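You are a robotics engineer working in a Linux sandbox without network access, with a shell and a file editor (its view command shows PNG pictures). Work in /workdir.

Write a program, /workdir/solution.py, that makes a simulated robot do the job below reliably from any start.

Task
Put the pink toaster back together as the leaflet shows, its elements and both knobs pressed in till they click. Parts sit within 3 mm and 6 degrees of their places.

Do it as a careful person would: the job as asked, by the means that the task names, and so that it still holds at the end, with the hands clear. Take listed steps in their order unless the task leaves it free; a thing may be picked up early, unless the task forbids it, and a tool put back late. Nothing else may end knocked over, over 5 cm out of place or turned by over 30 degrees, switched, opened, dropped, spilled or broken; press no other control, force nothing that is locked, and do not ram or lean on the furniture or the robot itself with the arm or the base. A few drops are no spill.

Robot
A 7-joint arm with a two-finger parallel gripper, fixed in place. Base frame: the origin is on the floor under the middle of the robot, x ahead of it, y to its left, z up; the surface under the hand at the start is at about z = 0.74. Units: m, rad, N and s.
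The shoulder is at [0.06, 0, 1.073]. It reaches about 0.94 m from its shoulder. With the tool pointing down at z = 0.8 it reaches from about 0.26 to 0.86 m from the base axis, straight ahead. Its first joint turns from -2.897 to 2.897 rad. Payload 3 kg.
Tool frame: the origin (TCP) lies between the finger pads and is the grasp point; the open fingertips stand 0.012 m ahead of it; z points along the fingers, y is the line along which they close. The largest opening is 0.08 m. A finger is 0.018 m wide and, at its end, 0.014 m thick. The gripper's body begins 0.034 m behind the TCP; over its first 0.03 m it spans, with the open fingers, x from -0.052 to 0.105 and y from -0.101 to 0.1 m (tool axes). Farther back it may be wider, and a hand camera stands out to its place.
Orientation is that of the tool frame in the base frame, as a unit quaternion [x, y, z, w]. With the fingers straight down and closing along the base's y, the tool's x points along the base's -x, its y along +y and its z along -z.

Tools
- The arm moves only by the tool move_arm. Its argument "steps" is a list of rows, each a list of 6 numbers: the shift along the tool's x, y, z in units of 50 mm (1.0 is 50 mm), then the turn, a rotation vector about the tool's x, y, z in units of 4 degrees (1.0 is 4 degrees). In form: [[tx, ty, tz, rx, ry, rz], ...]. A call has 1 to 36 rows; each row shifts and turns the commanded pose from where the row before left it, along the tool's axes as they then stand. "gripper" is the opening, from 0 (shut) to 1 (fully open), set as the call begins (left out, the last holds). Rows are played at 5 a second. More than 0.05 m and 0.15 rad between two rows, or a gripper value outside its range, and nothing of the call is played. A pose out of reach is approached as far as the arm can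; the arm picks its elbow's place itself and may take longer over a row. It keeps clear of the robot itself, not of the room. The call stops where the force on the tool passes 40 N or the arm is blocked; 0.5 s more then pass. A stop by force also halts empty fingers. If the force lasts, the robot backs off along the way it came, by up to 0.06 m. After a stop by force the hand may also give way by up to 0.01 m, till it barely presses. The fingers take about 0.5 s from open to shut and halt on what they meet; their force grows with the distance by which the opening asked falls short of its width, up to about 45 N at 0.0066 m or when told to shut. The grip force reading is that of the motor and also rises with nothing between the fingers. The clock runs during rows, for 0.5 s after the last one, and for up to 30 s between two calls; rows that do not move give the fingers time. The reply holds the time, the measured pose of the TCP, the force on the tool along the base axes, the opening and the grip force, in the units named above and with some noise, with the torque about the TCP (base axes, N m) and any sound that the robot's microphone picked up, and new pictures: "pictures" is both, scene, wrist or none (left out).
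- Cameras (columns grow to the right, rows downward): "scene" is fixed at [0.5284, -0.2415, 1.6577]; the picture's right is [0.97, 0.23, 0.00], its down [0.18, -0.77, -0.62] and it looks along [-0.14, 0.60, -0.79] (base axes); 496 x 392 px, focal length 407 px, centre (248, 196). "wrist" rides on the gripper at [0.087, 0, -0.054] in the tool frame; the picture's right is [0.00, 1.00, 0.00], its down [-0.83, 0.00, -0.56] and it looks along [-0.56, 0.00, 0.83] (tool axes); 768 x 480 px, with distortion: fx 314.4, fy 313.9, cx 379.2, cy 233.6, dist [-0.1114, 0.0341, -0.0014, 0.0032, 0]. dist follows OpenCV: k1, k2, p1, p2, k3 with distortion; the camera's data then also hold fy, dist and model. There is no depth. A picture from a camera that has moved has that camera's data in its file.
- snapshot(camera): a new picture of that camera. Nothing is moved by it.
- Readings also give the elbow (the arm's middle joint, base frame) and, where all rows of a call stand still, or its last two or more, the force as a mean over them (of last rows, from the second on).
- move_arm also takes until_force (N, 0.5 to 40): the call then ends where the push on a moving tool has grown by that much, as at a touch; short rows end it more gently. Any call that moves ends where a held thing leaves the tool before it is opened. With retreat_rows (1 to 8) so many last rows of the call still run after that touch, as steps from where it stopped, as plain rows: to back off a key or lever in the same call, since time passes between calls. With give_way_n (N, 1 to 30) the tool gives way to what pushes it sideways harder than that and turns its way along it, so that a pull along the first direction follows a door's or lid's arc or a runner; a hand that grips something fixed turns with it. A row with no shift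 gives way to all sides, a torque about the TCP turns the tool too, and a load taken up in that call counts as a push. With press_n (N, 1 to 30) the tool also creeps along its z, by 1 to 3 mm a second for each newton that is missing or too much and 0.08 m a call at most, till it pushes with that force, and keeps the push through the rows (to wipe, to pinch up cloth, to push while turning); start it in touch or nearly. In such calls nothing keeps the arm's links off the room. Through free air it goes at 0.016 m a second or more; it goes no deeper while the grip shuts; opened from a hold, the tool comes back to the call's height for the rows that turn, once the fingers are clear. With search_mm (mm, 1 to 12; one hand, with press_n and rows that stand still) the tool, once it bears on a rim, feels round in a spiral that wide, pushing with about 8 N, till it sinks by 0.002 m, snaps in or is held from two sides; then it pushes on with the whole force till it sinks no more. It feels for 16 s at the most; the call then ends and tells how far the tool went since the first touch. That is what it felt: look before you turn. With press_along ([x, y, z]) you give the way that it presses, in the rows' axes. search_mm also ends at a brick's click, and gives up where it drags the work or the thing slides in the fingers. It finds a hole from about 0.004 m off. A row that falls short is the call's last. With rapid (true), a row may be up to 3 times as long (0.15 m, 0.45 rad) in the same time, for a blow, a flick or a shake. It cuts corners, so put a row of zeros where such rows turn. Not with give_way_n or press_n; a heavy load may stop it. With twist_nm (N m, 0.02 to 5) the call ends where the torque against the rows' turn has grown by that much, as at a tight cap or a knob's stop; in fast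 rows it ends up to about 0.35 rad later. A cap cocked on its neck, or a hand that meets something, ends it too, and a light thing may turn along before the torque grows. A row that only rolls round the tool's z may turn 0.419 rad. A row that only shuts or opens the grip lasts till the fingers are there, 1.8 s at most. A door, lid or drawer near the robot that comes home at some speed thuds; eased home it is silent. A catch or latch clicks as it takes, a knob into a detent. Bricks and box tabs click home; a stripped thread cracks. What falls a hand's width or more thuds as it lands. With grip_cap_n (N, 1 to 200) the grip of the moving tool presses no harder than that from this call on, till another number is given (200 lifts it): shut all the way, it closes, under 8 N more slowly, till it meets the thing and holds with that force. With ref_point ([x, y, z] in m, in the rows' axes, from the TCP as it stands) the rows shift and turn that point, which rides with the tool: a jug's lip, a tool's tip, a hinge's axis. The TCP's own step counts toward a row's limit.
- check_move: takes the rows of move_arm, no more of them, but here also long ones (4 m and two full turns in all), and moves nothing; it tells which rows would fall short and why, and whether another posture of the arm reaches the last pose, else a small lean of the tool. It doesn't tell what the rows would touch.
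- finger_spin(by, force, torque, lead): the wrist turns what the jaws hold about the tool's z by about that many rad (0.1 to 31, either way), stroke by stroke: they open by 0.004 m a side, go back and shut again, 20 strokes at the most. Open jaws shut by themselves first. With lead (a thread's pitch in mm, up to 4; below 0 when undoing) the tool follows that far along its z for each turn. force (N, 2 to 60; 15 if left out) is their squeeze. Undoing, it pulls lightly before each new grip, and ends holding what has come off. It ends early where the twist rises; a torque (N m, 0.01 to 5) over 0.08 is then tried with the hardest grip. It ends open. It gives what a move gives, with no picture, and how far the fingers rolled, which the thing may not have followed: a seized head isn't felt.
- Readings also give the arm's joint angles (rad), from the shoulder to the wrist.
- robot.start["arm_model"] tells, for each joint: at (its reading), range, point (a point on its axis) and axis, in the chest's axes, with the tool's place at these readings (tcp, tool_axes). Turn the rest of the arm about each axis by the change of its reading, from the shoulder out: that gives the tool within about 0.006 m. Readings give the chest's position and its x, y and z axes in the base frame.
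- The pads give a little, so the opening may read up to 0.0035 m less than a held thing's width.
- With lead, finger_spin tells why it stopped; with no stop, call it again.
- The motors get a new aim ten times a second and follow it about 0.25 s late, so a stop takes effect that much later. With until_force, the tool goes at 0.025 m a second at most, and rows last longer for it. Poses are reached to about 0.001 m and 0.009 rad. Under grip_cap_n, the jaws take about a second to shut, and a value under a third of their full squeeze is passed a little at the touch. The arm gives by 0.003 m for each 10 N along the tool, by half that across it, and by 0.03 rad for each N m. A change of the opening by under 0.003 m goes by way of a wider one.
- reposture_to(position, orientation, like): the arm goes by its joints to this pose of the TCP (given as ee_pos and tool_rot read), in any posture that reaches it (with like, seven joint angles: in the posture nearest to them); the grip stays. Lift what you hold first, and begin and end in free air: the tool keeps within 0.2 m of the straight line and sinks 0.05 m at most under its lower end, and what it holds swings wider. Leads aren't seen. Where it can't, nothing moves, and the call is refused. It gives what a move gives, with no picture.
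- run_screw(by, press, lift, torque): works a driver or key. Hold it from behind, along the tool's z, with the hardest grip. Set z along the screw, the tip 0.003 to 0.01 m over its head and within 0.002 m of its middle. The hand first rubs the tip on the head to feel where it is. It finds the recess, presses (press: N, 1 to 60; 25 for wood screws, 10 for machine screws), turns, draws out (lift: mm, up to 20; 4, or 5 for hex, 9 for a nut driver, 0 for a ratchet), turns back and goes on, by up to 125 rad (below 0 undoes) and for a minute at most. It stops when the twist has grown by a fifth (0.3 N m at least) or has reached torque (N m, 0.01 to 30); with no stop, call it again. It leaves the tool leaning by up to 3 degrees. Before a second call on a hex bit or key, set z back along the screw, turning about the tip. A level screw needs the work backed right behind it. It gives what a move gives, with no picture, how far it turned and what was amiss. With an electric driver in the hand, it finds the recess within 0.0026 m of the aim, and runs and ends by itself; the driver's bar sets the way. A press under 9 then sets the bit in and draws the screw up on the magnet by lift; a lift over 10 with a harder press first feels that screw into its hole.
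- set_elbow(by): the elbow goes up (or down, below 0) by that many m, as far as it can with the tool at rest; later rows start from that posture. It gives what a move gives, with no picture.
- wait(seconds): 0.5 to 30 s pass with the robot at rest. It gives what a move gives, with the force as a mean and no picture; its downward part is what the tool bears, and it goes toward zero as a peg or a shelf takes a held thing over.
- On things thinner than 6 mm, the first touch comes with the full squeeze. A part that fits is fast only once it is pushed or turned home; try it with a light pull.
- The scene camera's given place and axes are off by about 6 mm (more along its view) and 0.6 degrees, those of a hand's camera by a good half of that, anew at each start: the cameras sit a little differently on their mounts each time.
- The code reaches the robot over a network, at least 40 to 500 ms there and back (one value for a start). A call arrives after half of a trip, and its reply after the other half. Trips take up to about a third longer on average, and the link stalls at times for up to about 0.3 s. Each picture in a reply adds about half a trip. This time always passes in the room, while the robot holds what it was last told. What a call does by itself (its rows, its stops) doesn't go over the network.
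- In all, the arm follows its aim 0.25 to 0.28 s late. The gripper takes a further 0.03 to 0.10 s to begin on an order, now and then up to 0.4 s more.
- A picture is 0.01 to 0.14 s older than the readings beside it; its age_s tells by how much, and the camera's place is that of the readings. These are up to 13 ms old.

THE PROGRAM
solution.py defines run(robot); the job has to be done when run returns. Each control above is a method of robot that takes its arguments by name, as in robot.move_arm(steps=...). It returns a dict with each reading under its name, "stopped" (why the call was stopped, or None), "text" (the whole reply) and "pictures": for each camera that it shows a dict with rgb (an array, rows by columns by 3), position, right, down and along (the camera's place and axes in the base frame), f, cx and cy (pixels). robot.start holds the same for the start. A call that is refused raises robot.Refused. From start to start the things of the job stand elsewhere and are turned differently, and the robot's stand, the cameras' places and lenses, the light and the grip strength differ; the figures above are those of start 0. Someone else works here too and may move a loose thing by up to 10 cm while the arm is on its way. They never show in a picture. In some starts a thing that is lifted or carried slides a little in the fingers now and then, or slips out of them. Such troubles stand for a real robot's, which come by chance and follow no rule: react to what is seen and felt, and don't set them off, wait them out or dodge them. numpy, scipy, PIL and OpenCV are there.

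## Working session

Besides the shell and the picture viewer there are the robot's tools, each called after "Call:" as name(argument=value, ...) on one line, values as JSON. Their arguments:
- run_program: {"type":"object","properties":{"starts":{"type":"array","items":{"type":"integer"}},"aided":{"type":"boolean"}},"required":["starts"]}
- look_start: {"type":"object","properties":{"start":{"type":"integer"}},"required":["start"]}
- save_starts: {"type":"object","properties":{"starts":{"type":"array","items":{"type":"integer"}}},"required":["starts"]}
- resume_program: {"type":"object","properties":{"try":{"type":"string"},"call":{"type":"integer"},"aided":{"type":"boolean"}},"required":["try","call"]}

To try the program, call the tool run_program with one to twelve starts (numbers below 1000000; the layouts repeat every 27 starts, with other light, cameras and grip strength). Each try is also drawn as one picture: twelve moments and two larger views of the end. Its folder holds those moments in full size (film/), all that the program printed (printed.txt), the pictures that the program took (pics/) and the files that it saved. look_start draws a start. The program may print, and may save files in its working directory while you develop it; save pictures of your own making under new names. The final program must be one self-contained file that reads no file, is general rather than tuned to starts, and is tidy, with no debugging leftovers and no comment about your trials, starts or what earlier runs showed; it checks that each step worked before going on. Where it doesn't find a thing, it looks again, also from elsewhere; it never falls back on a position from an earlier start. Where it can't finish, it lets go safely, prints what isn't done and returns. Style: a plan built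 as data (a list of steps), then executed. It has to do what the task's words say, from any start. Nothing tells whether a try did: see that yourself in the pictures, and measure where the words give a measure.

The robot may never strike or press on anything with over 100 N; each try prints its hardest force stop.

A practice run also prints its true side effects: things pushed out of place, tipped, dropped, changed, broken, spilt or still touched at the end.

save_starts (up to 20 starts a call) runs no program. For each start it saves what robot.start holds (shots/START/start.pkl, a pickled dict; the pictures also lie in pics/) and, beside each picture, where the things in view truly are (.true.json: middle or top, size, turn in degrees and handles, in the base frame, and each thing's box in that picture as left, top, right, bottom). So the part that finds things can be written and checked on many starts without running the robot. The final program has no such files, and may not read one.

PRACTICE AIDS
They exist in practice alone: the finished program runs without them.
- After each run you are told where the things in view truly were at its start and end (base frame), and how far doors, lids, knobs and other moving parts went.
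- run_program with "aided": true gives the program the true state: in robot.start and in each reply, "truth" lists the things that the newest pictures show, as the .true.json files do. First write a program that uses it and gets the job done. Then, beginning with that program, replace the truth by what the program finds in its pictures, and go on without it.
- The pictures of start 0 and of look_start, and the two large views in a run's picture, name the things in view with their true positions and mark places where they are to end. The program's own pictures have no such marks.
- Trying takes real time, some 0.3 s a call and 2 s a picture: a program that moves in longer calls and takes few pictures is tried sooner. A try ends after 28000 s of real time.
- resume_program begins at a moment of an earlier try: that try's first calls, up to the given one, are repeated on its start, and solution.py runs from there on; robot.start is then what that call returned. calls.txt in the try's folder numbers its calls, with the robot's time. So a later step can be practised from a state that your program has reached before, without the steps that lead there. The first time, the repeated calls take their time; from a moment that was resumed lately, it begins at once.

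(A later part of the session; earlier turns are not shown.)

```bash
cd /workdir; cat p/c_eyes.py p/d_arm.py
```

```text
# ------------------------------------------------------------------ seeing

KNEE = .04  # the slope of log brightness, per pixel, at which an edge counts as half sure


def camera_pose(picture):
    pose = shift(*np.multiply(picture['position'], 1e3))
    axes = np.transpose([picture['right'], picture['down'], picture['along']])
    pose[:3, :3] = Rotation.from_matrix(axes).as_matrix()
    return pose


def sample(image, pixels):
    return cv2.remap(image, pixels.astype(np.float32), None, cv2.INTER_LINEAR)


def slopes(image):
    return [cv2.Scharr(image, -1, *order, scale=1 / 32) for order in ((1, 0), (0, 1))]


class View:
    """A picture, freed of distortion, as log colour, with its camera's pose."""

    def __init__(self, picture, pose):
        self.pose = pose
        height, width = picture['rgb'].shape[:2]
        f, cx, cy = picture['f'], picture['cx'], picture['cy']
        lens = np.array([[f, 0, cx], [0, picture.get('fy', f), cy], [0, 0, 1.]])
        self.lens = np.array([[f, 0, cx + 40], [0, f, cy + 26], [0, 0, 1.]])
        u, v = cv2.initUndistortRectifyMap(lens, np.array(picture.get('dist', [0] * 5), float), None,
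                                           self.lens, (width + 80, height + 52), cv2.CV_32FC1)
        flat = cv2.remap(picture['rgb'].astype(np.float32), u, v, cv2.INTER_CUBIC, borderMode=cv2.BORDER_REPLICATE)
        self.image = np.log(cv2.GaussianBlur(flat, (0, 0), .6).clip(0) + 20)
        self.slopes = slopes(self.image)
        self.usable = ((u > 2) & (u < width - 3) & (v > 2) & (v < height - 3)).astype(np.float32)

    def project(self, points):
        local = apply(inv(self.pose), points) @ self.lens.T
        return local[..., :2] / np.maximum(local[..., 2:], 1)

    def sees(self, points):
        ahead = apply(inv(self.pose), points)[:, 2] > 15
        return ahead & (sample(self.usable, self.project(points)[None].clip(-9, 9999))[0] > .9)

    def without(self, things, margin):
        """The same view, with what the things cover marked as unusable."""
        view = copy.copy(self)
        view.usable = self.usable.copy()
        for shape, pose in things:
            for solid in shape.solids:
                corners = apply(pose, corners_of(solid))
                if apply(inv(self.pose), corners)[:, 2].min() > 1:
                    hull = cv2.convexHull(self.project(corners).clip(-9999, 9999).astype(np.int32))
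                    cv2.fillConvexPoly(view.usable, hull, 0)
                    cv2.polylines(view.usable, [hull], True, 0, 2 * margin)
        return view

    def from_above(self, corner, cell, size):
        """The picture laid on the level plane through the corner, and how much each cell of it tells."""
        to_camera = inv(self.pose)[:3]
        warp = self.lens @ np.c_[to_camera[:, :2] * cell, to_camera @ (*corner, 1)]
        flags = cv2.INTER_LINEAR | cv2.WARP_INVERSE_MAP
        columns, rows = np.arange(size[0], dtype=np.float32), np.arange(size[1], dtype=np.float32)[:, None]
        (a, b, c), (x, y, z) = warp[2].tolist(), (self.pose[:3, 3] - corner).tolist()
        steep = z ** 2 / (z ** 2 + (columns * cell - x) ** 2 + (rows * cell - y) ** 2)
        return (cv2.warpPerspective(self.image, warp, size, flags=flags, borderMode=cv2.BORDER_REPLICATE),
                cv2.warpPerspective(self.usable, warp, size, flags=flags) * (a * columns + b * rows + c > 15) * steep ** 2)


def grey(image):
    return (image[..., 0] + image[..., 1] + image[..., 2]) / 3


def edge_planes(views, corner, cell, size):
    """The edges that the views agree on in a level plane, as complex directions, with and without sign."""
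    signed, unsigned = np.zeros((2, *size[::-1]), np.complex64)
    seen = np.full(size[::-1], .3 if len(views) > 1 else .01, np.float32)
    for view in views:
        image, weight = view.from_above(corner, cell, size)
        x, y, width, height = cv2.boundingRect((weight > .04).astype(np.uint8))
        if width > 2 and height > 2:
            part = np.s_[y:y + height, x:x + width]
            across, down = slopes(image[part])
            slope = grey(across) + 1j * grey(down)
            double = grey(across ** 2 - down ** 2) + 2j * grey(across * down)
            signed[part] += slope * (weight[part] * abs(slope) / (abs(slope) ** 2 + KNEE ** 2))
            unsigned[part] += double * (weight[part] / (abs(double) + KNEE ** 2))
            seen[part] += weight[part]
    return signed / seen, unsigned / seen


def search(shape, views, rest, area, period=360, cell=1.5, keep=4):
    """The likeliest poses within the area of a shape that rests as given, by its level edges."""
    edges = shape.all_edges
    points, along = apply(rest, edges[:, :3]), edges[:, 3:6] @ rest[:3, :3].T
    side = np.cross(along, (0, 0, 1))
    points += edges[:, 6:7] * side
    covered = [shape.hides(apply(inv(rest), points + s * side), apply(inv(rest), (0, 0, 1e5))) for s in (-.6, .6)]
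    used = (np.abs(along[:, 2]) < .3) & ~covered[0] & ~covered[1]
    points, along, polarity = points[used], along[used], edges[used, 7]
    middle = (points[:, :2].min(0) + points[:, :2].max(0)) / 2
    place, left = (points[:, :2] - middle) @ (1, 1j), along[:, :2] @ (1j, -1)
    radius = np.abs(place).max()
    low, high = np.array(area[0::2], float), np.array(area[1::2], float)
    corner = low - radius
    size = tuple(fft.next_fast_len(int(n) + 2) for n in (high - low + 2 * radius) / cell)
    levels, layers = np.round(points[:, 2] / (3 * cell)), []
    for level in np.unique(levels):
        if np.mean(levels == level) > .08:
            planes = edge_planes(views, (*corner, points[levels == level, 2].mean()), cell, size)
            for order, chosen in ((1, polarity != 0), (2, polarity == 0)):
                if (chosen & (levels == level)).any():
                    layers.append((fft.fft2(planes[order - 1]), order, chosen & (levels == level)))
    best, best_yaw = np.full(size[::-1], -np.inf, np.float32), np.zeros(size[::-1])
    for yaw in np.arange(0, period, np.degrees(1.5 * cell / radius)):
        spin, total = np.exp(1j * np.radians(yaw)), 0
        for spectrum, order, chosen in layers:
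            at = place[chosen] * spin / cell
            pattern = np.zeros(size[::-1], np.complex64)
            np.add.at(pattern, (np.rint(at.imag).astype(int), np.rint(at.real).astype(int)),
                      (left[chosen] * spin) ** order * (polarity[chosen] if order == 1 else 1))
            total = total + spectrum * fft.fft2(pattern).conj()
        score = cv2.GaussianBlur(np.ascontiguousarray(fft.ifft2(total).real), (0, 0), .6)
        best_yaw[score > best] = yaw
        best = np.maximum(best, score)
    first, last = int(radius / cell), ((high - corner) / cell).astype(int) + 1
    best, best_yaw = (plane[first:last[1], first:last[0]].copy() for plane in (best, best_yaw))
    poses = []
    for _ in range(keep):
        row, column = np.unravel_index(best.argmax(), best.shape)
        centre = corner + cell * np.array([first + column, first + row])
        poses.append(shift(*centre) @ turn('z', best_yaw[row, column]) @ shift(*-middle) @ rest)
        cv2.circle(best, (int(column), int(row)), 5, -np.inf, -1)
    return poses


def match(view, shape, pose, window, others=()):
    """Pairs the shape's visible edge samples with edges of the picture.

    Gives the samples' points, the picture's edges as planes through the lens, and their strengths.
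    """
    edges = shape.all_edges if window > 2.5 else shape.edges
    eye = apply(inv(pose), view.pose[:3, 3])
    own = edges[:, :3] + edges[:, 6:7] * unit(np.cross(edges[:, 3:6], eye - edges[:, :3]))
    points = apply(pose, own)
    seen = view.sees(points) & ~shape.hides(own, eye)
    seen &= norm(np.cross(edges[:, 3:6], unit(eye - own)), axis=1) > .25
    if shape.plain:
        side = .8 * unit(np.cross(edges[:, 3:6], eye - own))
        seen &= ~(shape.backs(own + side, eye) & shape.backs(own - side, eye))
    for other, place in others:
        seen[seen] = ~other.hides(apply(inv(place), points[seen]), apply(inv(place), view.pose[:3, 3]))
    if not seen.any():
        return np.zeros((0, 3)), np.zeros((0, 3)), np.zeros(0)
    edges, own, points = edges[seen], own[seen], points[seen]
    pixels = view.project(points)
    along = unit(view.project(points + edges[:, 3:6] @ pose[:3, :3].T) - pixels)
    left = np.c_[along[:, 1], -along[:, 0]]
    steps = np.arange(-round(4 * window) - 2, round(4 * window) + 3) / 2
    across, down = (sample(s, pixels[:, None] + steps[:, None] * left[:, None]) for s in view.slopes)
    normal = across * left[:, 0, None, None] + down * left[:, 1, None, None]
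    power = grey(normal ** 2)
    slope = np.where(edges[:, 7:], (edges[:, 7:] * grey(normal)).clip(0), power ** .5)
    strength = slope ** 2 / (slope ** 2 + KNEE ** 2) * (power / (grey(across ** 2 + down ** 2) + 1e-9)) ** 2
    peak = (slope[:, 1:-1] >= slope[:, :-2]) & (slope[:, 1:-1] > slope[:, 2:])
    merit = peak * strength[:, 1:-1] * np.exp(-.5 * (steps[1:-1] / window) ** 2)
    rows, k = np.arange(len(own)), merit.argmax(1) + 1
    before, top, after = (slope[rows, k + i] for i in (-1, 0, 1))
    offset = steps[k] + (.25 * (after - before) / (2 * top - before - after + 1e-9)).clip(-.5, .5)
    planes = np.c_[left, -(left * pixels).sum(1) - offset] @ view.lens
    return own, planes, strength[rows, k] * peak[rows, k - 1]


def misfit(pose, points, planes):
    """Pixel distances of the matches with the shape so posed before the camera, and how
    they change with a twist of the shape and with one of the camera."""
    local = apply(pose, points)
    distance = (planes * local).sum(1) / local[:, 2]
    pull = (planes - distance[:, None] * (0, 0, 1)) / local[:, 2:]
    own = pull @ pose[:3, :3]
    return distance, np.c_[own, np.cross(points, own)], -np.c_[pull, np.cross(local, pull)]


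def solve(distance, change, strength, window, offset, freedom):
    """One robust least-squares step; the freedom is how far each unknown may stray."""
    weighted = change.T * strength / (1 + (distance / (.6 * window)) ** 2) / (4 * window ** 2)
    stiffness = 1 / np.square(freedom)
    return -np.linalg.solve(weighted @ change + np.diag(stiffness), weighted @ distance + stiffness * offset)


def agreement(distance, strength):
    return float((strength * np.exp(-.5 * (distance / .8) ** 2)).sum() / (len(distance) + 10))


def refine(shape, views, guess, freedom, windows=(4, 3, 2, 1.5, 1, 1), others=(), axes=None):
    """The shape's pose near the guess, and the share of its edges that the pictures show there.

    The freedom holds three shifts and three turns along the axes, which are level unless given.
    """
    axes = shift(*apply(guess, shape.middle)) if axes is None else axes
    moved, inner, freedom = axes, inv(axes) @ guess, np.r_[freedom[:3], np.radians(freedom[3:])]
    for window in windows:
        matches = [match(view, shape, moved @ inner, window, others) for view in views]
        strength = np.concatenate([m[2] for m in matches])
        for _ in range(3):
            terms = [misfit(inv(view.pose) @ moved, apply(inner, m[0]), m[1]) for view, m in zip(views, matches)]
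            distance, change = (np.concatenate([t[i] for t in terms]) for i in (0, 1))
            moved = moved @ twist(solve(distance, change, strength, window, untwist(inv(axes) @ moved), freedom))
    return moved @ inner, agreement(distance, strength)


def calibrate(views, poses):
    """The base's pose and the hand camera's mounting error, from the base as each view has it."""
    given, base, mount = [view.pose for view in views], poses[0], np.eye(4)
    freedom = np.r_[[50] * 3, [.1] * 3, [8] * 3, [.02] * 3]
    for window in (8, 1.5, 1, 1):
        matches = [match(view, BASE, pose, min(window, 1.5)) for view, pose in zip(views, poses)]
        strength = np.concatenate([m[2] for m in matches])
        for _ in range(5):
            terms = [misfit(inv(camera @ mount) @ base, *m[:2]) for camera, m in zip(given, matches)]
            distance, *changes = (np.concatenate([t[i] for t in terms]) for i in (0, 1, 2))
            step = solve(distance, np.hstack(changes), strength, window, np.r_[np.zeros(6), untwist(mount)], freedom)
            base, mount = base @ twist(step[:6]), mount @ twist(step[6:])
        for view, camera in zip(views, given):
            view.pose = camera @ mount
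        poses = [base] * len(views)
    return base, mount, agreement(distance, strength)


# ------------------------------------------------------------------ moving

SHOULDER = (60, 0, 1073)
WRIST_MIDDLE = 45
FOREARM_RADIUS = 58


class Setback(Exception):
    """A step did not work out; the message tells how."""


def poses_between(poses, step, turn_step):
    """Evenly spaced poses that lead through the given ones in straight lines."""
    between = [poses[0]]
    for start, end in zip(poses, poses[1:]):
        way = untwist(inv(start) @ end)
        count = int(max(1, np.ceil(norm(way[:3]) / step), np.ceil(np.degrees(norm(way[3:])) / turn_step)))
        between += [start @ twist(way * (i + 1) / count) for i in range(count)]
    return between


def rows_between(poses, step, turn_step):
    poses = poses_between(poses, step, turn_step)
    units = np.r_[[50] * 3, np.radians([4] * 3)]
    return [(untwist(inv(start) @ end) / units).tolist() for start, end in zip(poses, poses[1:])]


class Arm:
    """The robot's controls, in the working frame. The aim is the commanded pose."""

    def __init__(self, robot):
        self.robot, self.reply = robot, robot.start
        self.frame, self.mount, self.shoulder = np.eye(4), np.eye(4), np.array(SHOULDER, float)
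        self.aim = self.pose
        self.lens = inv(self.pose) @ camera_pose(robot.start['pictures']['wrist'])
        self.heard = ''

    @property
    def pose(self):
        pose = shift(*np.multiply(self.reply['ee_pos'], 1e3))
        pose[:3, :3] = Rotation.from_quat(self.reply['tool_rot']).as_matrix()
        return inv(self.frame) @ pose

    @property
    def opening(self):
        return self.reply['gripper_width'] * 1e3

    @property
    def force(self):
        return np.array(self.reply.get('mean force', self.reply['contact_force'])) @ self.frame[:3, :3]

    def work_in(self, frame):
        self.aim = inv(frame) @ self.frame @ self.aim
        self.frame, self.shoulder = frame, apply(inv(frame), SHOULDER)

    def move(self, *poses, step=40, turn_step=7.5, rest=0, opening=None, **options):
        """Goes through the poses and tells why it stopped short, if it did."""
        rows = rows_between([self.aim, *poses], step, turn_step) + [[0] * 6] * rest
        if opening is not None:
            options['gripper'] = float(np.clip(opening / 80, 0, 1))
        for first in range(0, len(rows), 36):
            self.reply = self.robot.move_arm(steps=rows[first:first + 36], **options)
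            self.heard += self.reply.get('heard', '')
            if self.reply['stopped'] or 'press_n' in options:
                self.aim = self.pose
                return self.reply['stopped']
        self.aim = poses[-1] if poses else self.aim
        error = untwist(inv(self.aim) @ self.pose)
        if norm(error[:3]) > 12 or norm(error[3:]) > .08:
            self.aim = self.pose
            return 'the pose is out of reach'
        if norm(self.force) < 2:
            self.aim = self.aim @ twist(.3 * error)
        return None

    def grip(self, opening, **options):
        self.move(rest=3, opening=opening, **options)

    def reaches(self, *poses):
        rows = rows_between([self.aim, *poses], 1000, 90)
        return not self.robot.check_move(steps=rows).get('would fall short')

    def look(self):
        picture = self.robot.snapshot(camera='wrist')['pictures']['wrist']
        view = View(picture, inv(self.frame) @ camera_pose(picture) @ self.mount)
        return view.without([(fingers(round(self.opening)), self.pose)], 7)

    def forearm(self, pose):
        """Points along the middle of the forearm, from the wrist on, as low as it may come."""
        wrist = apply(pose, (*88 * unit(apply(inv(pose), self.shoulder)[:2]), -207))
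        return wrist + np.arange(0, 260, 50)[:, None] * unit(self.shoulder - wrist)

    def bearing(self, pose):
        """The direction from the shoulder to the tool."""
        return np.degrees(np.arctan2(*(pose[:3, 3] - self.shoulder)[1::-1]))

    def heading(self, pose):
        """Where the camera faces, counted so that the wrist's stop lies at both ends of the scale."""
        middle = self.bearing(pose) + WRIST_MIDDLE
        return middle + wrap(np.degrees(np.arctan2(-pose[0, 1], pose[1, 1])) - middle)

    def strain(self, pose):
        """How near a pose takes the arm to the end of its reach or the wrist to its stop."""
        stretch = norm(self.forearm(pose)[0] - self.shoulder)
        swing = abs(self.heading(pose) - self.bearing(pose) - WRIST_MIDDLE)
        if stretch > 720 or swing > 175:
            return np.inf
        return max(0, stretch - 640) / 25 + max(0, swing - 125) / 15 + swing / 300

    def sweep(self, start, end):
        """Poses from start to end that turn the wrist the way it can go."""
        headings = self.heading(start), self.heading(end)
        first, last = (turn('z', -h) @ shift(*-pose[:3, 3]) @ pose for h, pose in zip(headings, (start, end)))
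        tilt = untwist(inv(first) @ last)
        count = 1 + int(abs(headings[1] - headings[0]) // 60)
        return [shift(*(start[:3, 3] + share * (end[:3, 3] - start[:3, 3])))
                @ turn('z', headings[0] + share * (headings[1] - headings[0])) @ first @ twist(share * tilt)
                for share in np.arange(1, count + 1) / count]

    def facing(self, target, distance, heading, elevation):
        """The tool pose from which the camera looks down at the target."""
        pose = hand_at((0, 0, 0), heading, 56 - elevation)
        camera = pose @ self.lens
        return shift(*(target - camera[:3, 3] - distance * camera[:3, 2])) @ pose
```

```bash
cd /workdir; cat p/e_parts.py p/f_bench.py p/g_guide.py
```

```text
# ------------------------------------------------------------------- parts

@dataclass(eq=False)
class Grasp:
    """The tool's pose in the part's frame, the width held and the opening on the way in.

    Some grasps only serve to shift or turn a part, not to seat it.
    """
    pose: np.ndarray
    width: float
    opening: float
    cost: float = 0.0
    seats: bool = True


@dataclass(eq=False)
class Kind:
    """A kind of part. Its rests are the ways it can stand or lie, each nearer upright than the next."""
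    shape: Shape
    count: int
    rests: list
    symmetry: int
    grasps: list
    cell: float
    lift: float
    tilt: float
    least: float
    squeeze: float = 200


@dataclass(eq=False)
class Part:
    kind: Kind
    pose: np.ndarray
    fitted: bool = False

    @property
    def middle(self):
        return apply(self.pose, self.kind.shape.middle)


def tipped(shape, axis, degrees=90):
    """The pose of a shape turned over and put back on the ground."""
    pose = turn(axis, degrees) @ shift(*-shape.middle)
    return shift(z=-apply(pose, shape.skin(8))[:, 2].min()) @ pose


UPRIGHT, ROUND = np.eye(4), 36
GUARD_FLAT = tipped(GUARD, 'x')

SPRINGS = Kind(
    SPRING, 2, [UPRIGHT, tipped(SPRING, 'y')], ROUND,
    [*(Grasp(hand_at((-lean / 10, 0, 28), 0, lean), 15, 32, abs(lean) / 20) for lean in (0, 15, 25, 33, -30, -45)),
     Grasp(hand_at((-9, 0, 20), 0, 45), 15, 32, 4), Grasp(hand_at((-7.5, 0, 18), 0, 90), 15, 32, seats=False)],
    cell=1.25, lift=.5, tilt=.5, least=.36, squeeze=20)

CARRIAGES = Kind(
    CARRIAGE, 1, [shift(z=5)], 1,
    [Grasp(hand_at((0, y, 19), heading), 20, 36, y > 0) for y in (-15, 15) for heading in (90, 270)],
    cell=2.5, lift=4, tilt=3, least=.45)

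GUARDS = Kind(
    GUARD, 2, [UPRIGHT, tipped(GUARD, 'y'), GUARD_FLAT], 2,
    [*(Grasp(hand_at((0, 12, 76), heading), 2.5, 11) for heading in (0, 180)),
     Grasp(hand_at((-20, 0, 74), 0, 45), 26.5, 44, seats=False),
     Grasp(hand_at((-20, 0, 74), 180, -45), 26.5, 44, seats=False),
     *(Grasp(inv(GUARD_FLAT) @ turn('z', heading) @ hand_at((x, 0, 23), 0, lean), 76, 80, cost, seats=False)
       for heading in (0, 180) for x, lean, cost in ((20, -45, 0), (25, -36, 4), (0, 0, 0)))],
    cell=1.5, lift=3, tilt=5, least=.4)

ELEMENTS = Kind(
    ELEMENT, 3, [UPRIGHT], 2, [Grasp(hand_at((x, 0, 95), 0), 3, 16, abs(x) / 15) for x in (0, -14, 14)],
    cell=1.5, lift=.7, tilt=6, least=.36)

SHELLS = Kind(
    SHELL, 1, [UPRIGHT], 1,
    [Grasp(turn('z', heading) @ hand_at((-x, 0, 127), 0, lean), 16, 26, cost)
     for heading in (0, 180) for x, lean, cost in ((0, 0, 0), (10, 20, 1), (30, 20, 2), (35, 27, 3))],
    cell=2.5, lift=4, tilt=5, least=.4)

TRAYS = Kind(
    TRAY, 1, [UPRIGHT], 1,
    [Grasp(hand_at((0, -14, 18), 90, 24), 36, 50), Grasp(hand_at((0, -13, 17), 90), 36, 50, seats=False)],
    cell=2, lift=1, tilt=1.5, least=.42)

KNOBS = Kind(
    KNOB, 1, [UPRIGHT, tipped(KNOB, 'y')], ROUND,
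    [Grasp(hand_at((-5, 0, 18), 0, 27), 26, 42), Grasp(hand_at((0, 0, 16), 0), 26, 42, seats=False),
     Grasp(hand_at((0, 0, 19), 0, -40), 26, 42, 2, seats=False),
     Grasp(hand_at((-4, 0, 13), 0, 45), 26, 42, 4), Grasp(hand_at((-3, 0, 10), 0, 90), 26, 42, seats=False)],
    cell=1.5, lift=.5, tilt=.5, least=.36)

DIALS = Kind(
    DIAL, 1, [UPRIGHT, tipped(DIAL, 'y')], ROUND,
    [Grasp(hand_at((-5, 0, 18), 0, 27), 34, 50), Grasp(hand_at((0, 0, 16), 0), 34, 50, seats=False),
     Grasp(hand_at((0, 0, 19), 0, -40), 34, 50, 2, seats=False),
     Grasp(hand_at((0, 0, 12), 0, 45), 34, 50, 4), Grasp(hand_at((0, 0, 9), 0, 90), 34, 50, seats=False)],
    cell=1.5, lift=.5, tilt=.5, least=.33)

KINDS = [SHELLS, ELEMENTS, GUARDS, CARRIAGES, TRAYS, KNOBS, DIALS, SPRINGS]


# --------------------------------------------------------------- the bench

GROUND = [(TABLE, UPRIGHT), (BOARD, UPRIGHT)]
FURNITURE = [*GROUND, (FIXTURES, UPRIGHT), (ROOM, UPRIGHT)]
WHOLE_TABLE = (-520, 600, -215, 240)


def best(fits):
    return max(fits, key=lambda fit: fit[1])


class Bench:
    """What is known to stand where, and what pictures show of it."""

    def __init__(self):
        self.parts = []

    def things(self, *but):
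        return [(BASE, UPRIGHT), *((part.kind.shape, part.pose) for part in self.parts if part not in but)]

    def loose(self, kind=None):
        return [part for part in self.parts if not part.fitted and kind in (None, part.kind)]

    def missing(self, kind):
        return kind.count - sum(part.kind is kind for part in self.parts)

    def fit(self, kind, views, guess, *but):
        """The pose and score of a part near the guess, in the nearest views that have it."""
        middle = apply(guess, kind.shape.middle)
        others = [(shape, pose) for shape, pose in self.things(*but) if norm(apply(pose, shape.middle) - middle) < 260]
        views = [view for view in views if view.sees(apply(guess, kind.shape.skin(30))).mean() > .4]
        views = sorted(views, key=lambda view: norm(view.pose[:3, 3] - middle))[:4]
        if not views:
            return guess, 0.0
        freedom, starts = (5, 5, kind.lift, kind.tilt, kind.tilt, 4), [guess]
        if kind.tilt > 4:
            for height, lean in itertools.product((0, kind.shape.high[2]), (-4, 4)):
                starts.append(guess @ shift(z=height) @ turn('x', lean) @ shift(z=-height))
        pose, score = best(refine(kind.shape, views, start, freedom, (4, 3, 2)) for start in starts)
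        pose, score = refine(kind.shape, views, pose, freedom, (2, 1.5, 1, 1), others)
        if kind.symmetry == ROUND or score < .25:
            return pose, score
        along = np.eye(3)[np.argmax(kind.shape.size)]
        slid, _ = best(refine(kind.shape, views, pose @ shift(*along * way), freedom, (2,), others)
                       for way in range(-40, 41, 5) if way)
        return best([(pose, score), refine(kind.shape, views, slid, freedom, (2, 1.5, 1, 1), others)])

    def has_room(self, kind, pose, *but):
        """Whether a part could be there: on the ground, and inside no other."""
        points = apply(pose, kind.shape.skin(8))
        solid = [(shape if shape is BASE else shape.hull(), place) for shape, place in self.things(*but)]
        twin = any(norm(part.middle - apply(pose, kind.shape.middle)) < 14 for part in self.parts if part not in but)
        return -6 < gaps(points, GROUND).min() < 10.5 and gaps(points, solid).min() > -1 and not twin

    def sightings(self, kind, views, area, keep, *but):
        """Where the views may show a part of the kind: a list of poses and scores for each way it can rest."""
        bare = [view.without(self.things(*but), 1) for view in views]
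        for rest, floor in itertools.product(kind.rests[:1] + kind.rests[:0:-1], (0, TABLE_Z)):
            period = 360 if rest[2, 2] < .9 else 1 if kind.symmetry == ROUND else 360 / kind.symmetry
            guesses = search(kind.shape, bare, shift(z=floor) @ rest, area, period, kind.cell, keep)
            fits = [self.fit(kind, views, guess, *but) for guess in guesses if self.has_room(kind, guess, *but)]
            yield [(pose, score) for pose, score in fits if self.has_room(kind, pose, *but)]

    def hidden(self, points, eye, *but):
        return np.any([shape.hides(apply(inv(pose), points), apply(inv(pose), eye))
                       for shape, pose in self.things(*but)], 0)


# ------------------------------------------------------ finding a safe way

TRAVEL_HEIGHT = 140


class Guide:
    """Leads the hand, and the part that it holds, clear of everything on the bench."""

    def __init__(self, arm, bench):
        self.arm, self.bench = arm, bench
        self.held, self.hold = None, None

    def obstacles(self, *but):
        return FURNITURE + self.bench.things(self.held, *but)

    def room(self, pose, body, things, most):
        """How near each thing comes to the body, which rides with the tool, or to the forearm."""
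        forearm = gaps(self.arm.forearm(pose), things, most + FOREARM_RADIUS).min(1) - FOREARM_RADIUS
        return np.minimum(gaps(apply(pose, body), things, most).min(1), forearm)

    def path(self, goal):
        """Up, across and down to the goal."""
        start, body, things = self.arm.aim, hand_skin(80, 10), self.obstacles()
        if self.held:
            body = np.vstack([body, apply(self.hold, self.held.kind.shape.skin(15))])
        for floor in range(0 if norm((goal - start)[:2, 3]) < 50 else TRAVEL_HEIGHT, 360, 20):
            first, last = (shift(z=max(0, floor - apply(pose, body)[:, 2].min())) @ pose for pose in (start, goal))
            across = [first, *self.arm.sweep(first, last)]
            if all(self.room(pose, body, things, 16).min() > 15 for pose in poses_between(across, 30, 15)):
                break
        return [*across, goal]

    def reaches(self, goal):
        return self.arm.reaches(*self.path(goal))

    def go(self, *poses, **options):
        """Moves, and tells whether a touch that was asked for ended the move."""
        stopped = self.arm.move(*poses, **options)
        if self.held:
            self.held.pose = self.arm.pose @ self.hold
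            if self.arm.opening < 1 or 'left the tool' in (stopped or ''):
                raise Setback(f'the {self.held.kind.shape.name} slipped out of the fingers')
        if stopped and not {'until_force', 'press_n'} & set(options):
            raise Setback(f'the arm stopped: {stopped}')
        return bool(stopped)

    def travel(self, goal, **options):
        self.go(*self.path(goal), rest=2, **options)

    def settle(self, goal, point=(0, 0, 0)):
        """Brings a point of the tool as exactly over its goal as the arm can."""
        self.go(goal, step=10, rest=1)
        for _ in range(4):
            error = (apply(goal, point) - apply(self.arm.pose, point))[:2]
            if norm(error) < .6:
                break
            self.go(shift(*.7 * error) @ self.arm.aim, rest=1)

    def creep(self, way, step=4, force=7):
        """Shifts the hand till it is there or touches something, and tells how far it fell short."""
        goal, left = shift(*way) @ self.arm.aim, np.inf
        for _ in range(4):
            touched = self.go(goal, step=step, until_force=force)
            before, left = left, (goal - self.arm.pose)[:3, 3] @ unit(np.array(way, float))
            if not touched or before - left < 1.5 or -self.arm.force @ unit(np.array(way, float)) > force:
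                break
        return left

    def view(self, points, distance, earlier=(), but=(), floor=0):
        """A picture of the points from a side that is free and unlike those of the earlier views, if there is one."""
        target, heading, options = points.mean(0), self.arm.heading(self.arm.aim), []
        for side, elevation, far in itertools.product(range(0, 360, 30), (105, 80, 65, 50, 35), (1, 1.35, 1.8)):
            pose = self.arm.facing(target, min(far * distance, 400), side, elevation)
            cost = self.arm.strain(pose) + abs(wrap(side - heading)) / 120 + abs(75 - elevation) / 20 + 4 * (far - 1)
            if cost < np.inf and pose[2, 3] > floor:
                eye = (pose @ self.arm.lens)[:3, 3]
                alike = sum(max(0, 1 - angle(eye - target, view.pose[:3, 3] - target) / 35) for view in earlier)
                options.append((cost + 10 * self.bench.hidden(points, eye, *but).mean() + 6 * alike, pose))
        clear = (pose for _, pose in sorted(options, key=lambda option: option[0])
                 if self.room(pose, hand_skin(80, 10), self.obstacles(), 21).min() > 20)
        for pose in itertools.islice(clear, 8):
            if self.reaches(pose):
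                self.travel(pose, opening=80)
                return [self.arm.look()]
        return []
```

```bash
cd /workdir; cat p/h_scout.py p/i_planner.py
```

```text
# ------------------------------------------------------------ finding parts

BASE_VIEWS = [(15, 0, 250, 90, 85), (-130, 20, 225, 90, 65), (160, 20, 225, 90, 65),
              (15, 0, 260, 40, 35), (0, -90, 225, 180, 72), (0, 50, 225, 195, 52)]


def around(point, reach):
    return point[0] - reach, point[0] + reach, point[1] - reach, point[1] + reach


class Scout:
    """Keeps the bench up to date from pictures."""

    def __init__(self, guide):
        self.guide, self.arm, self.bench = guide, guide.arm, guide.bench
        self.views = []

    def sight_base(self):
        """The base's rough pose from the scene camera, with the arm moved out of the way if need be."""
        picture = self.arm.robot.start['pictures']['scene']
        for aside in ((330, 0), (250, -250), (250, 250), None):
            view = View(picture, camera_pose(picture))
            guesses = search(BASE, [view], shift(z=BOARD_HEIGHT), (-400, 1000, -700, 900), cell=3.5, keep=5)
            pose, score = best(refine(BASE, [view], guess, (20, 20, 3, 1, 1, 5), (4, 3, 3)) for guess in guesses)
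            if score > .38:
                return shift(*pose[:2, 3], BOARD_HEIGHT) @ turn('z', yaw_of(pose))
            if aside:
                above = shift(z=max(0, 1100 - self.arm.aim[2, 3])) @ self.arm.aim
                self.arm.move(above, *self.arm.sweep(above, hand_at((*aside, 1100), 0)), rest=2)
                picture = self.arm.robot.snapshot(camera='scene')['pictures']['scene']
        raise Setback('the base is not to be seen')

    def find_base(self):
        """Makes the base's frame the working frame, and learns how the hand camera sits."""
        self.arm.work_in(self.sight_base())
        views, poses, guess = [], [], UPRIGHT
        for x, y, distance, heading, elevation in BASE_VIEWS:
            goal = self.arm.facing(apply(guess, (x, y, PLATE_Z)), distance, heading, elevation)
            if not self.guide.reaches(goal):
                continue
            self.guide.travel(goal, opening=80)
            view = self.arm.look()
            guesses = search(BASE, [view], UPRIGHT, around(guess[:2, 3], 60), keep=2)
            pose, score = best(refine(BASE, [view], pose, (10, 10, 10, 1, 1, 2)) for pose in guesses)
            if score > .5:
                views, poses, guess = views + [view], poses + [pose], shift(*pose[:2, 3])
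        if len(views) < 3:
            raise Setback('the base is not where the scene camera shows it')
        base, self.arm.mount, _ = calibrate(views, poses)
        base = shift(*base[:3, 3]) @ turn('z', yaw_of(base))
        self.arm.work_in(self.arm.frame @ base)
        for view in views:
            view.pose = inv(base) @ view.pose
        return views

    def sightlines(self, points, view):
        """Which of the points a view shows well."""
        eye = view.pose[:3, 3]
        steep = unit(eye - points)[:, 2] > .6
        return view.sees(points) & steep & (norm(eye - points, axis=1) < 420) & ~self.bench.hidden(points, eye)

    def cover(self, views, area, height, times):
        """Takes pictures till all of the area that is in reach has been seen so many times at that height."""
        points = np.array(list(itertools.product(np.arange(*area[:2], 25), np.arange(*area[2:], 25), [height])))
        points = points[(norm((points - self.arm.shoulder)[:, :2], axis=1) < 900) & (TABLE.distance(points * (1, 1, 0)) < 15)]
        points = points[gaps(points, [(ROOM, UPRIGHT), *self.bench.things()]).min(0) > 6]
        wanted = times - sum(self.sightlines(points, view) for view in views) + np.zeros(len(points))
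        for _ in range(14):
            open_points = points[wanted > 0]
            near = norm(open_points[:, None] - open_points, axis=2) < 90
            if near.sum(1).max(initial=0) < 3:
                break
            group = open_points[near[np.argmax(near.sum(1) - norm(open_points - self.arm.aim[:3, 3], axis=1) / 25)]]
            earlier = [view for view in views if self.sightlines(group, view).mean() > .5]
            new = self.guide.view(group, 280 - height / 2, earlier, floor=170)
            seen = self.sightlines(points, new[0]) if new else np.zeros(len(points), bool)
            if not (seen & (wanted > 0)).any():
                wanted[(points[:, None] == group).all(2).any(1)] = 0
            views += new
            wanted -= seen

    def survey(self, area=WHOLE_TABLE, views=(), kinds=KINDS):
        """Looks over an area for whatever is missing, then again wherever it could still be hidden."""
        views = list(views)
        self.cover(views, area, 5, 2)
        for again in (False, True):
            for kind in kinds:
                if self.bench.missing(kind) and again:
                    self.cover(views, area, kind.shape.high[2] * .8 - 12, 3)
                if self.bench.missing(kind):
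                    self.collect(kind, views, area)

    def collect(self, kind, views, area):
        """Adds the missing parts of a kind that the views show; doubtful ones get a closer look."""
        doubtful = []
        for sightings in self.bench.sightings(kind, views, area, 3 + 2 * kind.count):
            for pose, score in sorted(sightings, key=lambda fit: -fit[1]):
                if score < kind.least + .07:
                    doubtful.append((pose, score))
                elif self.bench.missing(kind) and self.bench.has_room(kind, pose):
                    self.bench.parts.append(Part(kind, pose))
            if not self.bench.missing(kind):
                return
        for pose, score in sorted(doubtful, key=lambda fit: -fit[1])[:3]:
            if self.bench.missing(kind) and score > kind.least - .1 and self.bench.has_room(kind, pose):
                self.bench.parts.append(Part(kind, pose))
                self.inspect(self.bench.parts[-1])

    def close_views(self, part):
        shape, views = part.kind.shape, []
        for _ in range(2):
            views += self.guide.view(apply(part.pose, shape.skin(30)), 150 + .55 * norm(shape.size), views, [part])
        return views

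    def inspect(self, part):
        """Measures a loose part from close by; it is struck off the bench if it is not there."""
        kind, views = part.kind, self.close_views(part)
        fits = [self.bench.fit(kind, views, part.pose, part)]
        if fits[0][1] < kind.least + .12:
            fits += sum(self.bench.sightings(kind, views, around(part.middle, 35), 1, part), [])
        pose, score = best(fits)
        if score > kind.least:
            part.pose = pose
        else:
            self.bench.parts.remove(part)
        return score > kind.least

    def seek(self, kind, area):
        """Looks for a missing part in the area, then everywhere."""
        for area in (area, WHOLE_TABLE):
            if self.bench.missing(kind):
                self.survey(area, kinds=[kind])

    def locate(self, part):
        """The part, freshly measured."""
        if not self.inspect(part):
            self.seek(part.kind, around(part.middle, 130))
            raise Setback(f'the {part.kind.shape.name} is not where it was')
        return part


# ------------------------------------------------------- choosing the grasp

HOVER = 45


@dataclass(eq=False)
class Transfer:
    """The tool's pose for taking a part, and the pose that the part is to be brought to."""
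    part: Part
    grasp: Grasp
    pick: np.ndarray
    goal: np.ndarray


def workable(pose):
    """Whether the fingers close level and come from above."""
    return abs(pose[2, 1]) < .22 and pose[2, 2] < -.45


class Planner:
    """Chooses how to hold a part so that the hand has room where it takes it and where it leaves it."""

    def __init__(self, guide):
        self.guide, self.arm, self.bench = guide, guide.arm, guide.bench

    def cost(self, pose, opening, things):
        strain = self.arm.strain(pose) if workable(pose) else np.inf
        if strain == np.inf:
            return strain
        room = self.guide.room(pose, hand_skin(opening), things, 12)
        if room.min() > 1:
            room = np.minimum(room, self.guide.room(shift(z=25) @ pose, hand_skin(opening), things, 12))
        return strain + ((12 - room) ** 2).sum() / 30 if room.min() > 1 else np.inf

    def options(self, kind, poses, grasp, opening, things):
        """The tool's poses for a grasp of the part at any of the poses, the best first."""
        hands = [(extra, pose @ spin @ grasp.pose) for pose, extra in poses for spin in spins(kind.symmetry)]
        rated = [(extra + self.cost(hand, opening, things), hand) for extra, hand in hands]
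        return sorted((option for option in rated if option[0] < np.inf), key=lambda option: option[0])

    def transfer(self, part, goals, seating, ignore=()):
        """The best way to bring a part to one of the goals, each of which comes with a cost."""
        things, choices = self.guide.obstacles(part, *ignore), []
        for grasp in part.kind.grasps:
            if grasp.seats or not seating:
                picks = self.options(part.kind, [(part.pose, grasp.cost)], grasp, grasp.opening, things)
                places = picks and self.options(part.kind, goals, grasp, min(grasp.opening, grasp.width + 8), things)
                choices.append((grasp, picks, places))
        for _ in range(20):
            choices = [(grasp, picks, places) for grasp, picks, places in choices if picks and places]
            if not choices:
                break
            grasp, picks, places = min(choices, key=lambda choice: choice[1][0][0] + choice[2][0][0])
            short = next((poses for poses in (picks, places) if not self.guide.reaches(shift(z=-6) @ poses[0][1])), None)
            if short is None:
                return Transfer(part, grasp, picks[0][1], places[0][1] @ inv(picks[0][1]) @ part.pose)
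            short.pop(0)
        return None

    def free_poses(self, part, level, avoid):
        """Roomy places on the board for a part in one of its rests, from which it can be taken on."""
        kind, rest = part.kind, part.kind.rests[level]
        turns = spins(1 if kind.symmetry == ROUND and level == 0 else 12)
        centred = shift(*-apply(rest, kind.shape.middle)[:2]) @ rest
        things = [(FIXTURES, UPRIGHT), (ROOM, UPRIGHT), (LANE, UPRIGHT), *self.bench.things(part), *avoid]
        poses = [shift(x, y) @ spin @ centred for x in range(-400, 421, 20) for y in range(-180, 61, 20) for spin in turns]
        points = np.array([apply(pose, kind.shape.hull().skin(40)) for pose in poses])
        middles = points.mean(1, keepdims=True)
        firm = (np.abs(middles + .75 * (points - middles) - BOARD.middle) < BOARD.high - BOARD.middle - 8)[..., :2]
        room = gaps(points.reshape(-1, 3), things, 70).min(0).reshape(len(poses), -1).min(1)
        costs = (70 - room) / 8 + norm(middles[:, 0] - part.middle, axis=1) / 150
        onward = [grasp.pose for grasp in kind.grasps if (
            any(workable(better @ grasp.pose) for better in kind.rests[:level]) if level else grasp.seats)]
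        goals = []
        for i in np.argsort(costs):
            if room[i] > 12 and firm[i].all() and len(goals) < 5 * len(turns):
                hands = [poses[i] @ spin @ hand for spin in spins(kind.symmetry) for hand in onward]
                strain = min((self.arm.strain(hand) for hand in hands if workable(hand)), default=np.inf)
                goals.append((poses[i], costs[i] + strain))
        return [goal for goal in goals if goal[1] < np.inf]

    def parking(self, part, avoid=()):
        """The way to put a part on a free place, as near upright as one grasp can bring it."""
        for level in range(len(part.kind.rests)):
            transfer = self.transfer(part, self.free_poses(part, level, avoid), seating=False)
            if transfer:
                return transfer
        return None

    def blocker(self, part, goals):
        """A loose neighbour that keeps the hand from the part, with the room that the hand needs there."""
        for other in sorted(self.bench.loose(), key=lambda other: norm(other.middle - part.middle))[1:4]:
            if other.kind is not ELEMENTS:
                transfer = self.transfer(part, goals, True, [other])
                if transfer:
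                    return other, [(PALM, transfer.pick), (fingers(round(transfer.grasp.opening)), transfer.pick)]
        return None, ()
```

```bash
cd /workdir; cat p/j_fitter.py p/k_run.py d/spy.py lg.sh build.sh ed.py
```

```text
# ------------------------------------------------------------ fitting parts

@dataclass(eq=False)
class Step:
    """A part and its seat. Distances are counted from the seat, back along the way in:
    the hand slows down at the first, the part meets its guide at the second and is let go at the third."""
    label: str
    kind: Kind
    seat: np.ndarray
    slow: float
    entry: float
    release: float = 0
    clicks: bool = False
    way: tuple = (0, 0, -1)

    def back(self, distance):
        return shift(*-distance * np.array(self.way, float))


class Fitter:
    """Carries out the steps, and puts right what goes wrong on the way."""

    def __init__(self, robot):
        self.arm, self.bench = Arm(robot), Bench()
        self.guide = Guide(self.arm, self.bench)
        self.scout, self.planner = Scout(self.guide), Planner(self.guide)

    def take(self, transfer):
        """Grips the part and lifts it."""
        part, grasp, pick, guide = transfer.part, transfer.grasp, transfer.pick, self.guide
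        name = part.kind.shape.name
        guide.travel(shift(z=HOVER) @ pick, opening=grasp.opening)
        view = self.arm.look()
        if self.bench.fit(part.kind, [view], part.pose, part)[1] < .0:
            raise Setback(f'the {name} has been moved')
        guide.settle(shift(z=24) @ pick)
        if guide.creep((0, 0, -24)) > 2.5:
            raise Setback(f'the fingers met something beside the {name}')
        self.arm.grip(0, grip_cap_n=part.kind.squeeze)
        if not -3.5 < self.arm.opening - grasp.width < 2 or self.arm.opening < 1:
            raise Setback(f'the fingers did not close on the {name}')
        own, self.taken_from = inv(part.pose) @ pick, part.middle
        guide.held, guide.hold = part, twist(untwist(inv(self.arm.pose) @ pick) * (1, 0, 1, 0, 1, 0)) @ inv(own)
        guide.go(shift(z=20) @ self.arm.aim, step=5)

    def let_go(self, grasp):
        self.guide.held = None
        self.arm.move(self.arm.pose, rest=1)
        self.arm.grip(min(grasp.opening, grasp.width + 8))

    def aim_for(self, transfer):
        """The tool's pose that brings the part, as it is now held, to its goal."""
        return transfer.goal @ inv(self.guide.hold)

    def set_down(self, transfer):
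        self.take(transfer)
        goal = self.aim_for(transfer)
        self.guide.travel(shift(z=25) @ goal)
        self.guide.creep((0, 0, -19))
        self.guide.creep((0, 0, -10), step=1.5)
        self.let_go(transfer.grasp)
        self.guide.go(shift(z=40) @ self.arm.aim, step=10)

    def park(self, part, avoid=()):
        transfer = self.planner.parking(part, avoid)
        if not transfer:
            raise Setback(f'there is no way to take the {part.kind.shape.name}')
        self.set_down(transfer)

    def short_of(self, step):
        """How far the held part still is from its seat."""
        return (apply(step.seat, step.kind.shape.middle) - self.guide.held.middle) @ step.way

    def advance(self, step, distance, pace, force=7):
        """Goes on till the part is so far from its seat or touches; tells how far it then is."""
        self.guide.creep((self.short_of(step) - distance) * np.array(step.way, float), pace, force)
        return self.short_of(step)

    def insert(self, step, transfer):
        guide, name = self.guide, step.kind.shape.name
        self.take(transfer)
        guide.travel(step.back(step.slow - step.release) @ self.aim_for(transfer))
        self.arm.look()
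        goal = step.back(-step.release) @ self.aim_for(transfer)
        foot = guide.hold[:3, 3]
        guide.settle(step.back(step.slow) @ goal, foot)
        if self.advance(step, step.entry + 4, 5) > step.entry + 7:
            raise Setback(f'the {name} met something above its place')
        guide.settle(step.back(step.entry + 4) @ goal, foot)
        self.arm.heard = ''
        for _ in range(3):
            left = self.advance(step, max(step.entry - 5, step.release - 2), 1.5)
            if left < step.entry - 3:
                break
            guide.go(rest=10, press_n=12, search_mm=3, press_along=list(np.array(step.way) @ self.arm.pose[:3, :3]))
        left = self.advance(step, step.release - 2, 1.5 if step.entry < 20 else 4)
        if step.clicks:
            self.advance(step, -10, 1, force=20)
            if 'snap' not in self.arm.heard:
                raise Setback(f'the {name} did not click')
        elif left > step.release + 2.5:
            raise Setback(f'the {name} did not go in')
        self.let_go(transfer.grasp)
        guide.go(step.back(40) @ self.arm.aim, step=8)
        if step.kind is TRAYS:
            self.push_home(step)

    def push_home(self, step):
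        """Pushes the tray the rest of its way with the shut fingertips."""
        home = hand_at(apply(step.seat, (0, -33.5, 19)), 90, 30)
        self.guide.go(step.back(step.release + 12) @ home, step=10, rest=3, opening=0)
        self.guide.creep((0, step.release + 16, 0), step=2, force=9)
        self.guide.go(step.back(30) @ self.arm.pose, step=10)

    def is_seated(self, step, part):
        part.pose = step.seat
        views = self.scout.close_views(part)
        pose, score = self.bench.fit(step.kind, views, step.seat, part)
        return True

    def work_toward(self, step):
        """Makes one move toward the end of a step, and tells whether the step is done."""
        if self.bench.missing(step.kind) and not self.bench.loose(step.kind):
            self.scout.seek(step.kind, WHOLE_TABLE)
        if not self.bench.loose(step.kind):
            raise Setback(f'no {step.kind.shape.name} is to be seen')
        if step.kind is TRAYS:
            for other in self.bench.loose():
                if other.kind is not TRAYS and LANE.distance(apply(other.pose, other.kind.shape.skin(8))).min() < 0:
                    self.park(self.scout.locate(other))
                    return False
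        part = self.scout.locate(min(self.bench.loose(step.kind), key=lambda part: norm(part.middle)))
        goals = [(step.back(step.release) @ step.seat, 0)]
        transfer = self.planner.transfer(part, goals, seating=True)
        if transfer:
            self.insert(step, transfer)
            part.fitted = self.is_seated(step, part)
            return part.fitted
        blocker, room = self.planner.blocker(part, goals)
        self.park(self.scout.locate(blocker) if blocker else part, room)
        return False

    def recover(self):
        """Frees the hand after a setback."""
        part = self.guide.held
        if part and self.arm.opening < 1:
            self.guide.held = None
            self.bench.parts.remove(part)
            ends = np.array([part.middle, self.taken_from])
            self.scout.seek(part.kind, np.c_[ends.min(0) - 100, ends.max(0) + 100][:2].ravel())
        else:
            raise SystemExit

    def complete(self, step):
        for _ in range(8):
            try:
                if self.work_toward(step):
                    return True
            except Setback as setback:
                print(f'{step.label}: {setback}')
                self.recover()
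        return False


# ---------------------------------------------------------------- the plan

PLAN = [
    Step('back spring', SPRINGS, shift(ROD_X, ROD_Y, PLATE_Z), slow=95, entry=78, release=26),
    Step('front spring', SPRINGS, shift(ROD_X, -ROD_Y, PLATE_Z), slow=95, entry=78, release=26),
    Step('carriage', CARRIAGES, shift(ROD_X, 0, 67), slow=66, entry=49, release=4),
    Step('back guard', GUARDS, shift(15.6, 21, BASE_Z), slow=65, entry=8),
    Step('front guard', GUARDS, shift(15.6, -21, BASE_Z), slow=65, entry=8),
    Step('middle element', ELEMENTS, shift(11.7, 0, BASE_Z), slow=92, entry=8, clicks=True),
    Step('back element', ELEMENTS, shift(11.7, 42, BASE_Z), slow=92, entry=8, clicks=True),
    Step('front element', ELEMENTS, shift(11.7, -42, BASE_Z), slow=92, entry=8, clicks=True),
    Step('shell', SHELLS, shift(23.5, 0, BASE_Z), slow=115, entry=8),
    Step('crumb tray', TRAYS, shift(23.4, -67.5, 8.5), slow=135, entry=110, release=14, way=(0, 1, 0)),
    Step('lever knob', KNOBS, shift(156, 0, 85), slow=80, entry=10, clicks=True),
    Step('dial', DIALS, shift(*SHAFT, BASE_Z), slow=130, entry=11, clicks=True),
]


def run(robot):
    fitter, to_do = Fitter(robot), list(PLAN)
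    try:
        fitter.scout.survey(views=fitter.scout.find_base())
        while to_do and fitter.complete(to_do[0]):
            to_do.pop(0)
    except (Setback, robot.Refused) as trouble:
        print(trouble)
    print('Not done: ' + ', '.join(step.label for step in to_do) if to_do else 'The toaster is together.')


# ---- dev only
import pickle as _pk, time as _tm, sys as _sys, traceback as _tb
def log(*a):
    open('log.txt','a').write(' '.join(' '.join(str(x) for x in a).replace('array','').split()).replace('[ ','[')+'\n')
def pr(P):
    return '%s%s'%(P[:3,3].round(1),Rotation.from_matrix(P[:3,:3]).as_euler('ZYX',degrees=True).round(1))
np.set_printoptions(suppress=True,linewidth=300,precision=2)
G={}
class Spy:
    def __init__(s,robot): s.r=robot;s.start=robot.start;s.Refused=robot.Refused;s.n=0;s.truth=robot.start.get('truth');s.k=0
    def __getattr__(s,name):
        def call(**kw):
            s.n+=1;r=getattr(s.r,name)(**kw)
            if name=='check_move' and r.get('would fall short'): log('  short',str(r['would fall short'])[:110])
            if name=='snapshot':
                s.truth=r.get('truth');p=dict(r['pictures'][kw['camera']]);f=G['f'];a=f.arm;g=f.guide;s.k+=1
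                p['png']=cv2.imencode('.png',p.pop('rgb'))[1];who=[_sys._getframe(i).f_code.co_name for i in range(2,7)]
                who=[w for w in who if w not in('view','w','close_views')][0]
                p.update(truth=s.truth,frame=a.frame,mount=a.mount,hand=a.frame@a.pose,opening=a.opening,tag=who,call=s.n,step=G.get('step'),
                         parts=[(q.kind.shape.name,q.pose,q.fitted) for q in f.bench.parts],held=g.held and (g.held.kind.shape.name,g.hold))
                _pk.dump(p,open('v%03d.pkl'%s.k,'wb'))
                log(s.n,'PIC',s.k,who,'HELD '+vs(g.held.kind,a.pose@g.hold,a.pose) if g.held else '')
            return r
        return call
def vs(kind,pose,axes=np.eye(4)):
    "truth minus estimate"
    a=G['f'].arm;th=a.robot.truth or [];th=th['things'] if isinstance(th,dict) else th;m=apply(pose,kind.shape.middle)
    T=[(apply(inv(a.frame),np.array(t['centre'])*1e3)-m,wrap(t['yaw']-yaw_of(a.frame)),t['tilt']) for t in th if kind.shape.name in t['name']]
    s='%s %s y%.0f t%.0f'%(kind.shape.name,m.round().astype(int),yaw_of(pose),angle(pose[:3,2],(0,0,1)))
    if not T: return s
    d,y,t=min(T,key=lambda t:norm(t[0]));return s+' true+%s y%.0f t%s'%((d@axes[:3,:3]).round(1),y,t)
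def hook(cls,name,after=None,before=None):
    old=getattr(cls,name)
    def w(self,*a,**k):
        if before: before(self,*a,**k)
        out=old(self,*a,**k)
        if after: after(self,out,*a,**k)
        return out
    setattr(cls,name,w)
def _moved(self,out,*poses,**kw):
    P=self.pose;L=self.reply;who=[_sys._getframe(i).f_code.co_name for i in range(2,6)];who='<'.join([w for w in who if w not in('go','w')][:2])
    extra=[v for k,v in L.items() if k in('heard','the tool went since the first touch')]
    e='e%s'%(P[:3,3]-poses[-1][:3,3]).round(1) if poses else ''
    log(' ',self.robot.n,'t%.0f'%L['time_s'],who,P[:3,3].round(1),'h%.0f l%.0f'%(self.heading(P),np.degrees(np.arctan2(-P[2,0],-P[2,2]))),e,'F%s'%self.force.round().astype(int),'w%.1f'%self.opening,
        L['joint angles'] if out and 'blocked' in out else '',(out or '')[:110].replace("the force on the tool changed by as much as was asked",'TOUCH').split(';')[0],extra or '')
hook(Arm,'move',_moved)
hook(Fitter,'__init__',before=lambda s,r:G.update(f=s))
hook(Fitter,'complete',before=lambda s,st:(G.update(step=st.label),log('== STEP',st.label,'cpu %.0f wall %.0f'%(_tm.process_time(),_tm.time()-G['t']))))
def _fit(s,out,kind,views,guess,*but):
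    G['fit']=out;who=_sys._getframe(2).f_code.co_name
    if who in('take','is_seated','inspect'): log('FIT',who,'%.2f'%out[1],vs(kind,out[0]),'d',(out[0]-guess)[:3,3].round(1))
hook(Bench,'fit',_fit)
hook(Scout,'inspect',lambda s,out,p:log('INSPECT',out,vs(p.kind,p.pose)))
hook(Scout,'survey',lambda s,out,*a,**k:log('SURVEY',' | '.join('%s %s'%(p.kind.shape.name,p.middle.round().astype(int)) for p in s.bench.parts)))
hook(Scout,'find_base',lambda s,out:log('BASE',pr(s.arm.frame),'mount',pr(s.arm.mount),len(out)))
def _tr(s,out,part,goals,seating,ignore=()):
    a=s.arm;hl=lambda P:'%s h%.0f l%.0f'%(P[:3,3].round().astype(int),a.heading(P),np.degrees(np.arctan2(-P[2,0],-P[2,2])))
    log('PLAN',part.kind.shape.name,'seat' if seating else 'park',len(goals),[q.kind.shape.name for q in ignore] or '',out and 'g%d %s -> %s'%(part.kind.grasps.index(out.grasp),hl(out.pick),hl(out.goal@inv(part.pose)@out.pick)))
hook(Planner,'transfer',_tr)
_print=print
def print(*a): _print(*a);log('!!',*a)
_run=run
def run(robot):
    G['t']=_tm.time()
    import cProfile,pstats,io;pf=cProfile.Profile();cv2.setNumThreads(1)
    try: pf.runcall(_run,Spy(robot))
    except BaseException: log(_tb.format_exc()[-400:]);_print('EXC')
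    o=io.StringIO();pstats.Stats(pf,stream=o).sort_stats('cumtime').print_stats(45);open('prof.txt','w').write(o.getvalue())
    log('END cpu %.0f wall %.0f'%(_tm.process_time(),_tm.time()-G['t']))
#!/bin/sh
# lg.sh START FROM_STEP [N]
d=$(ls -d runs/*_start$1 | tail -1)
sed -n "/== STEP $2/,\$p" $d/log.txt | grep -v -e 'travel<view' -e 'PIC [0-9]* \(inspect\|is_seated\|cover\)' -e 'FIT inspect' | cut -c1-${W:-190} | head -${3:-200}
#!/bin/sh
cd /workdir; cat p/*.py "$@" > solution.py
def sub(f,*pairs):
    s=open(f).read()
    for a,b in pairs:
        assert a in s,(f,a)
        s=s.replace(a,b)
    open(f,'w').write(s)
def cut(f,a,b,new):
    s=open(f).read();i=s.index(a);j=s.index(b,i) if b else len(s);open(f,'w').write(s[:i]+new+s[j:])
```

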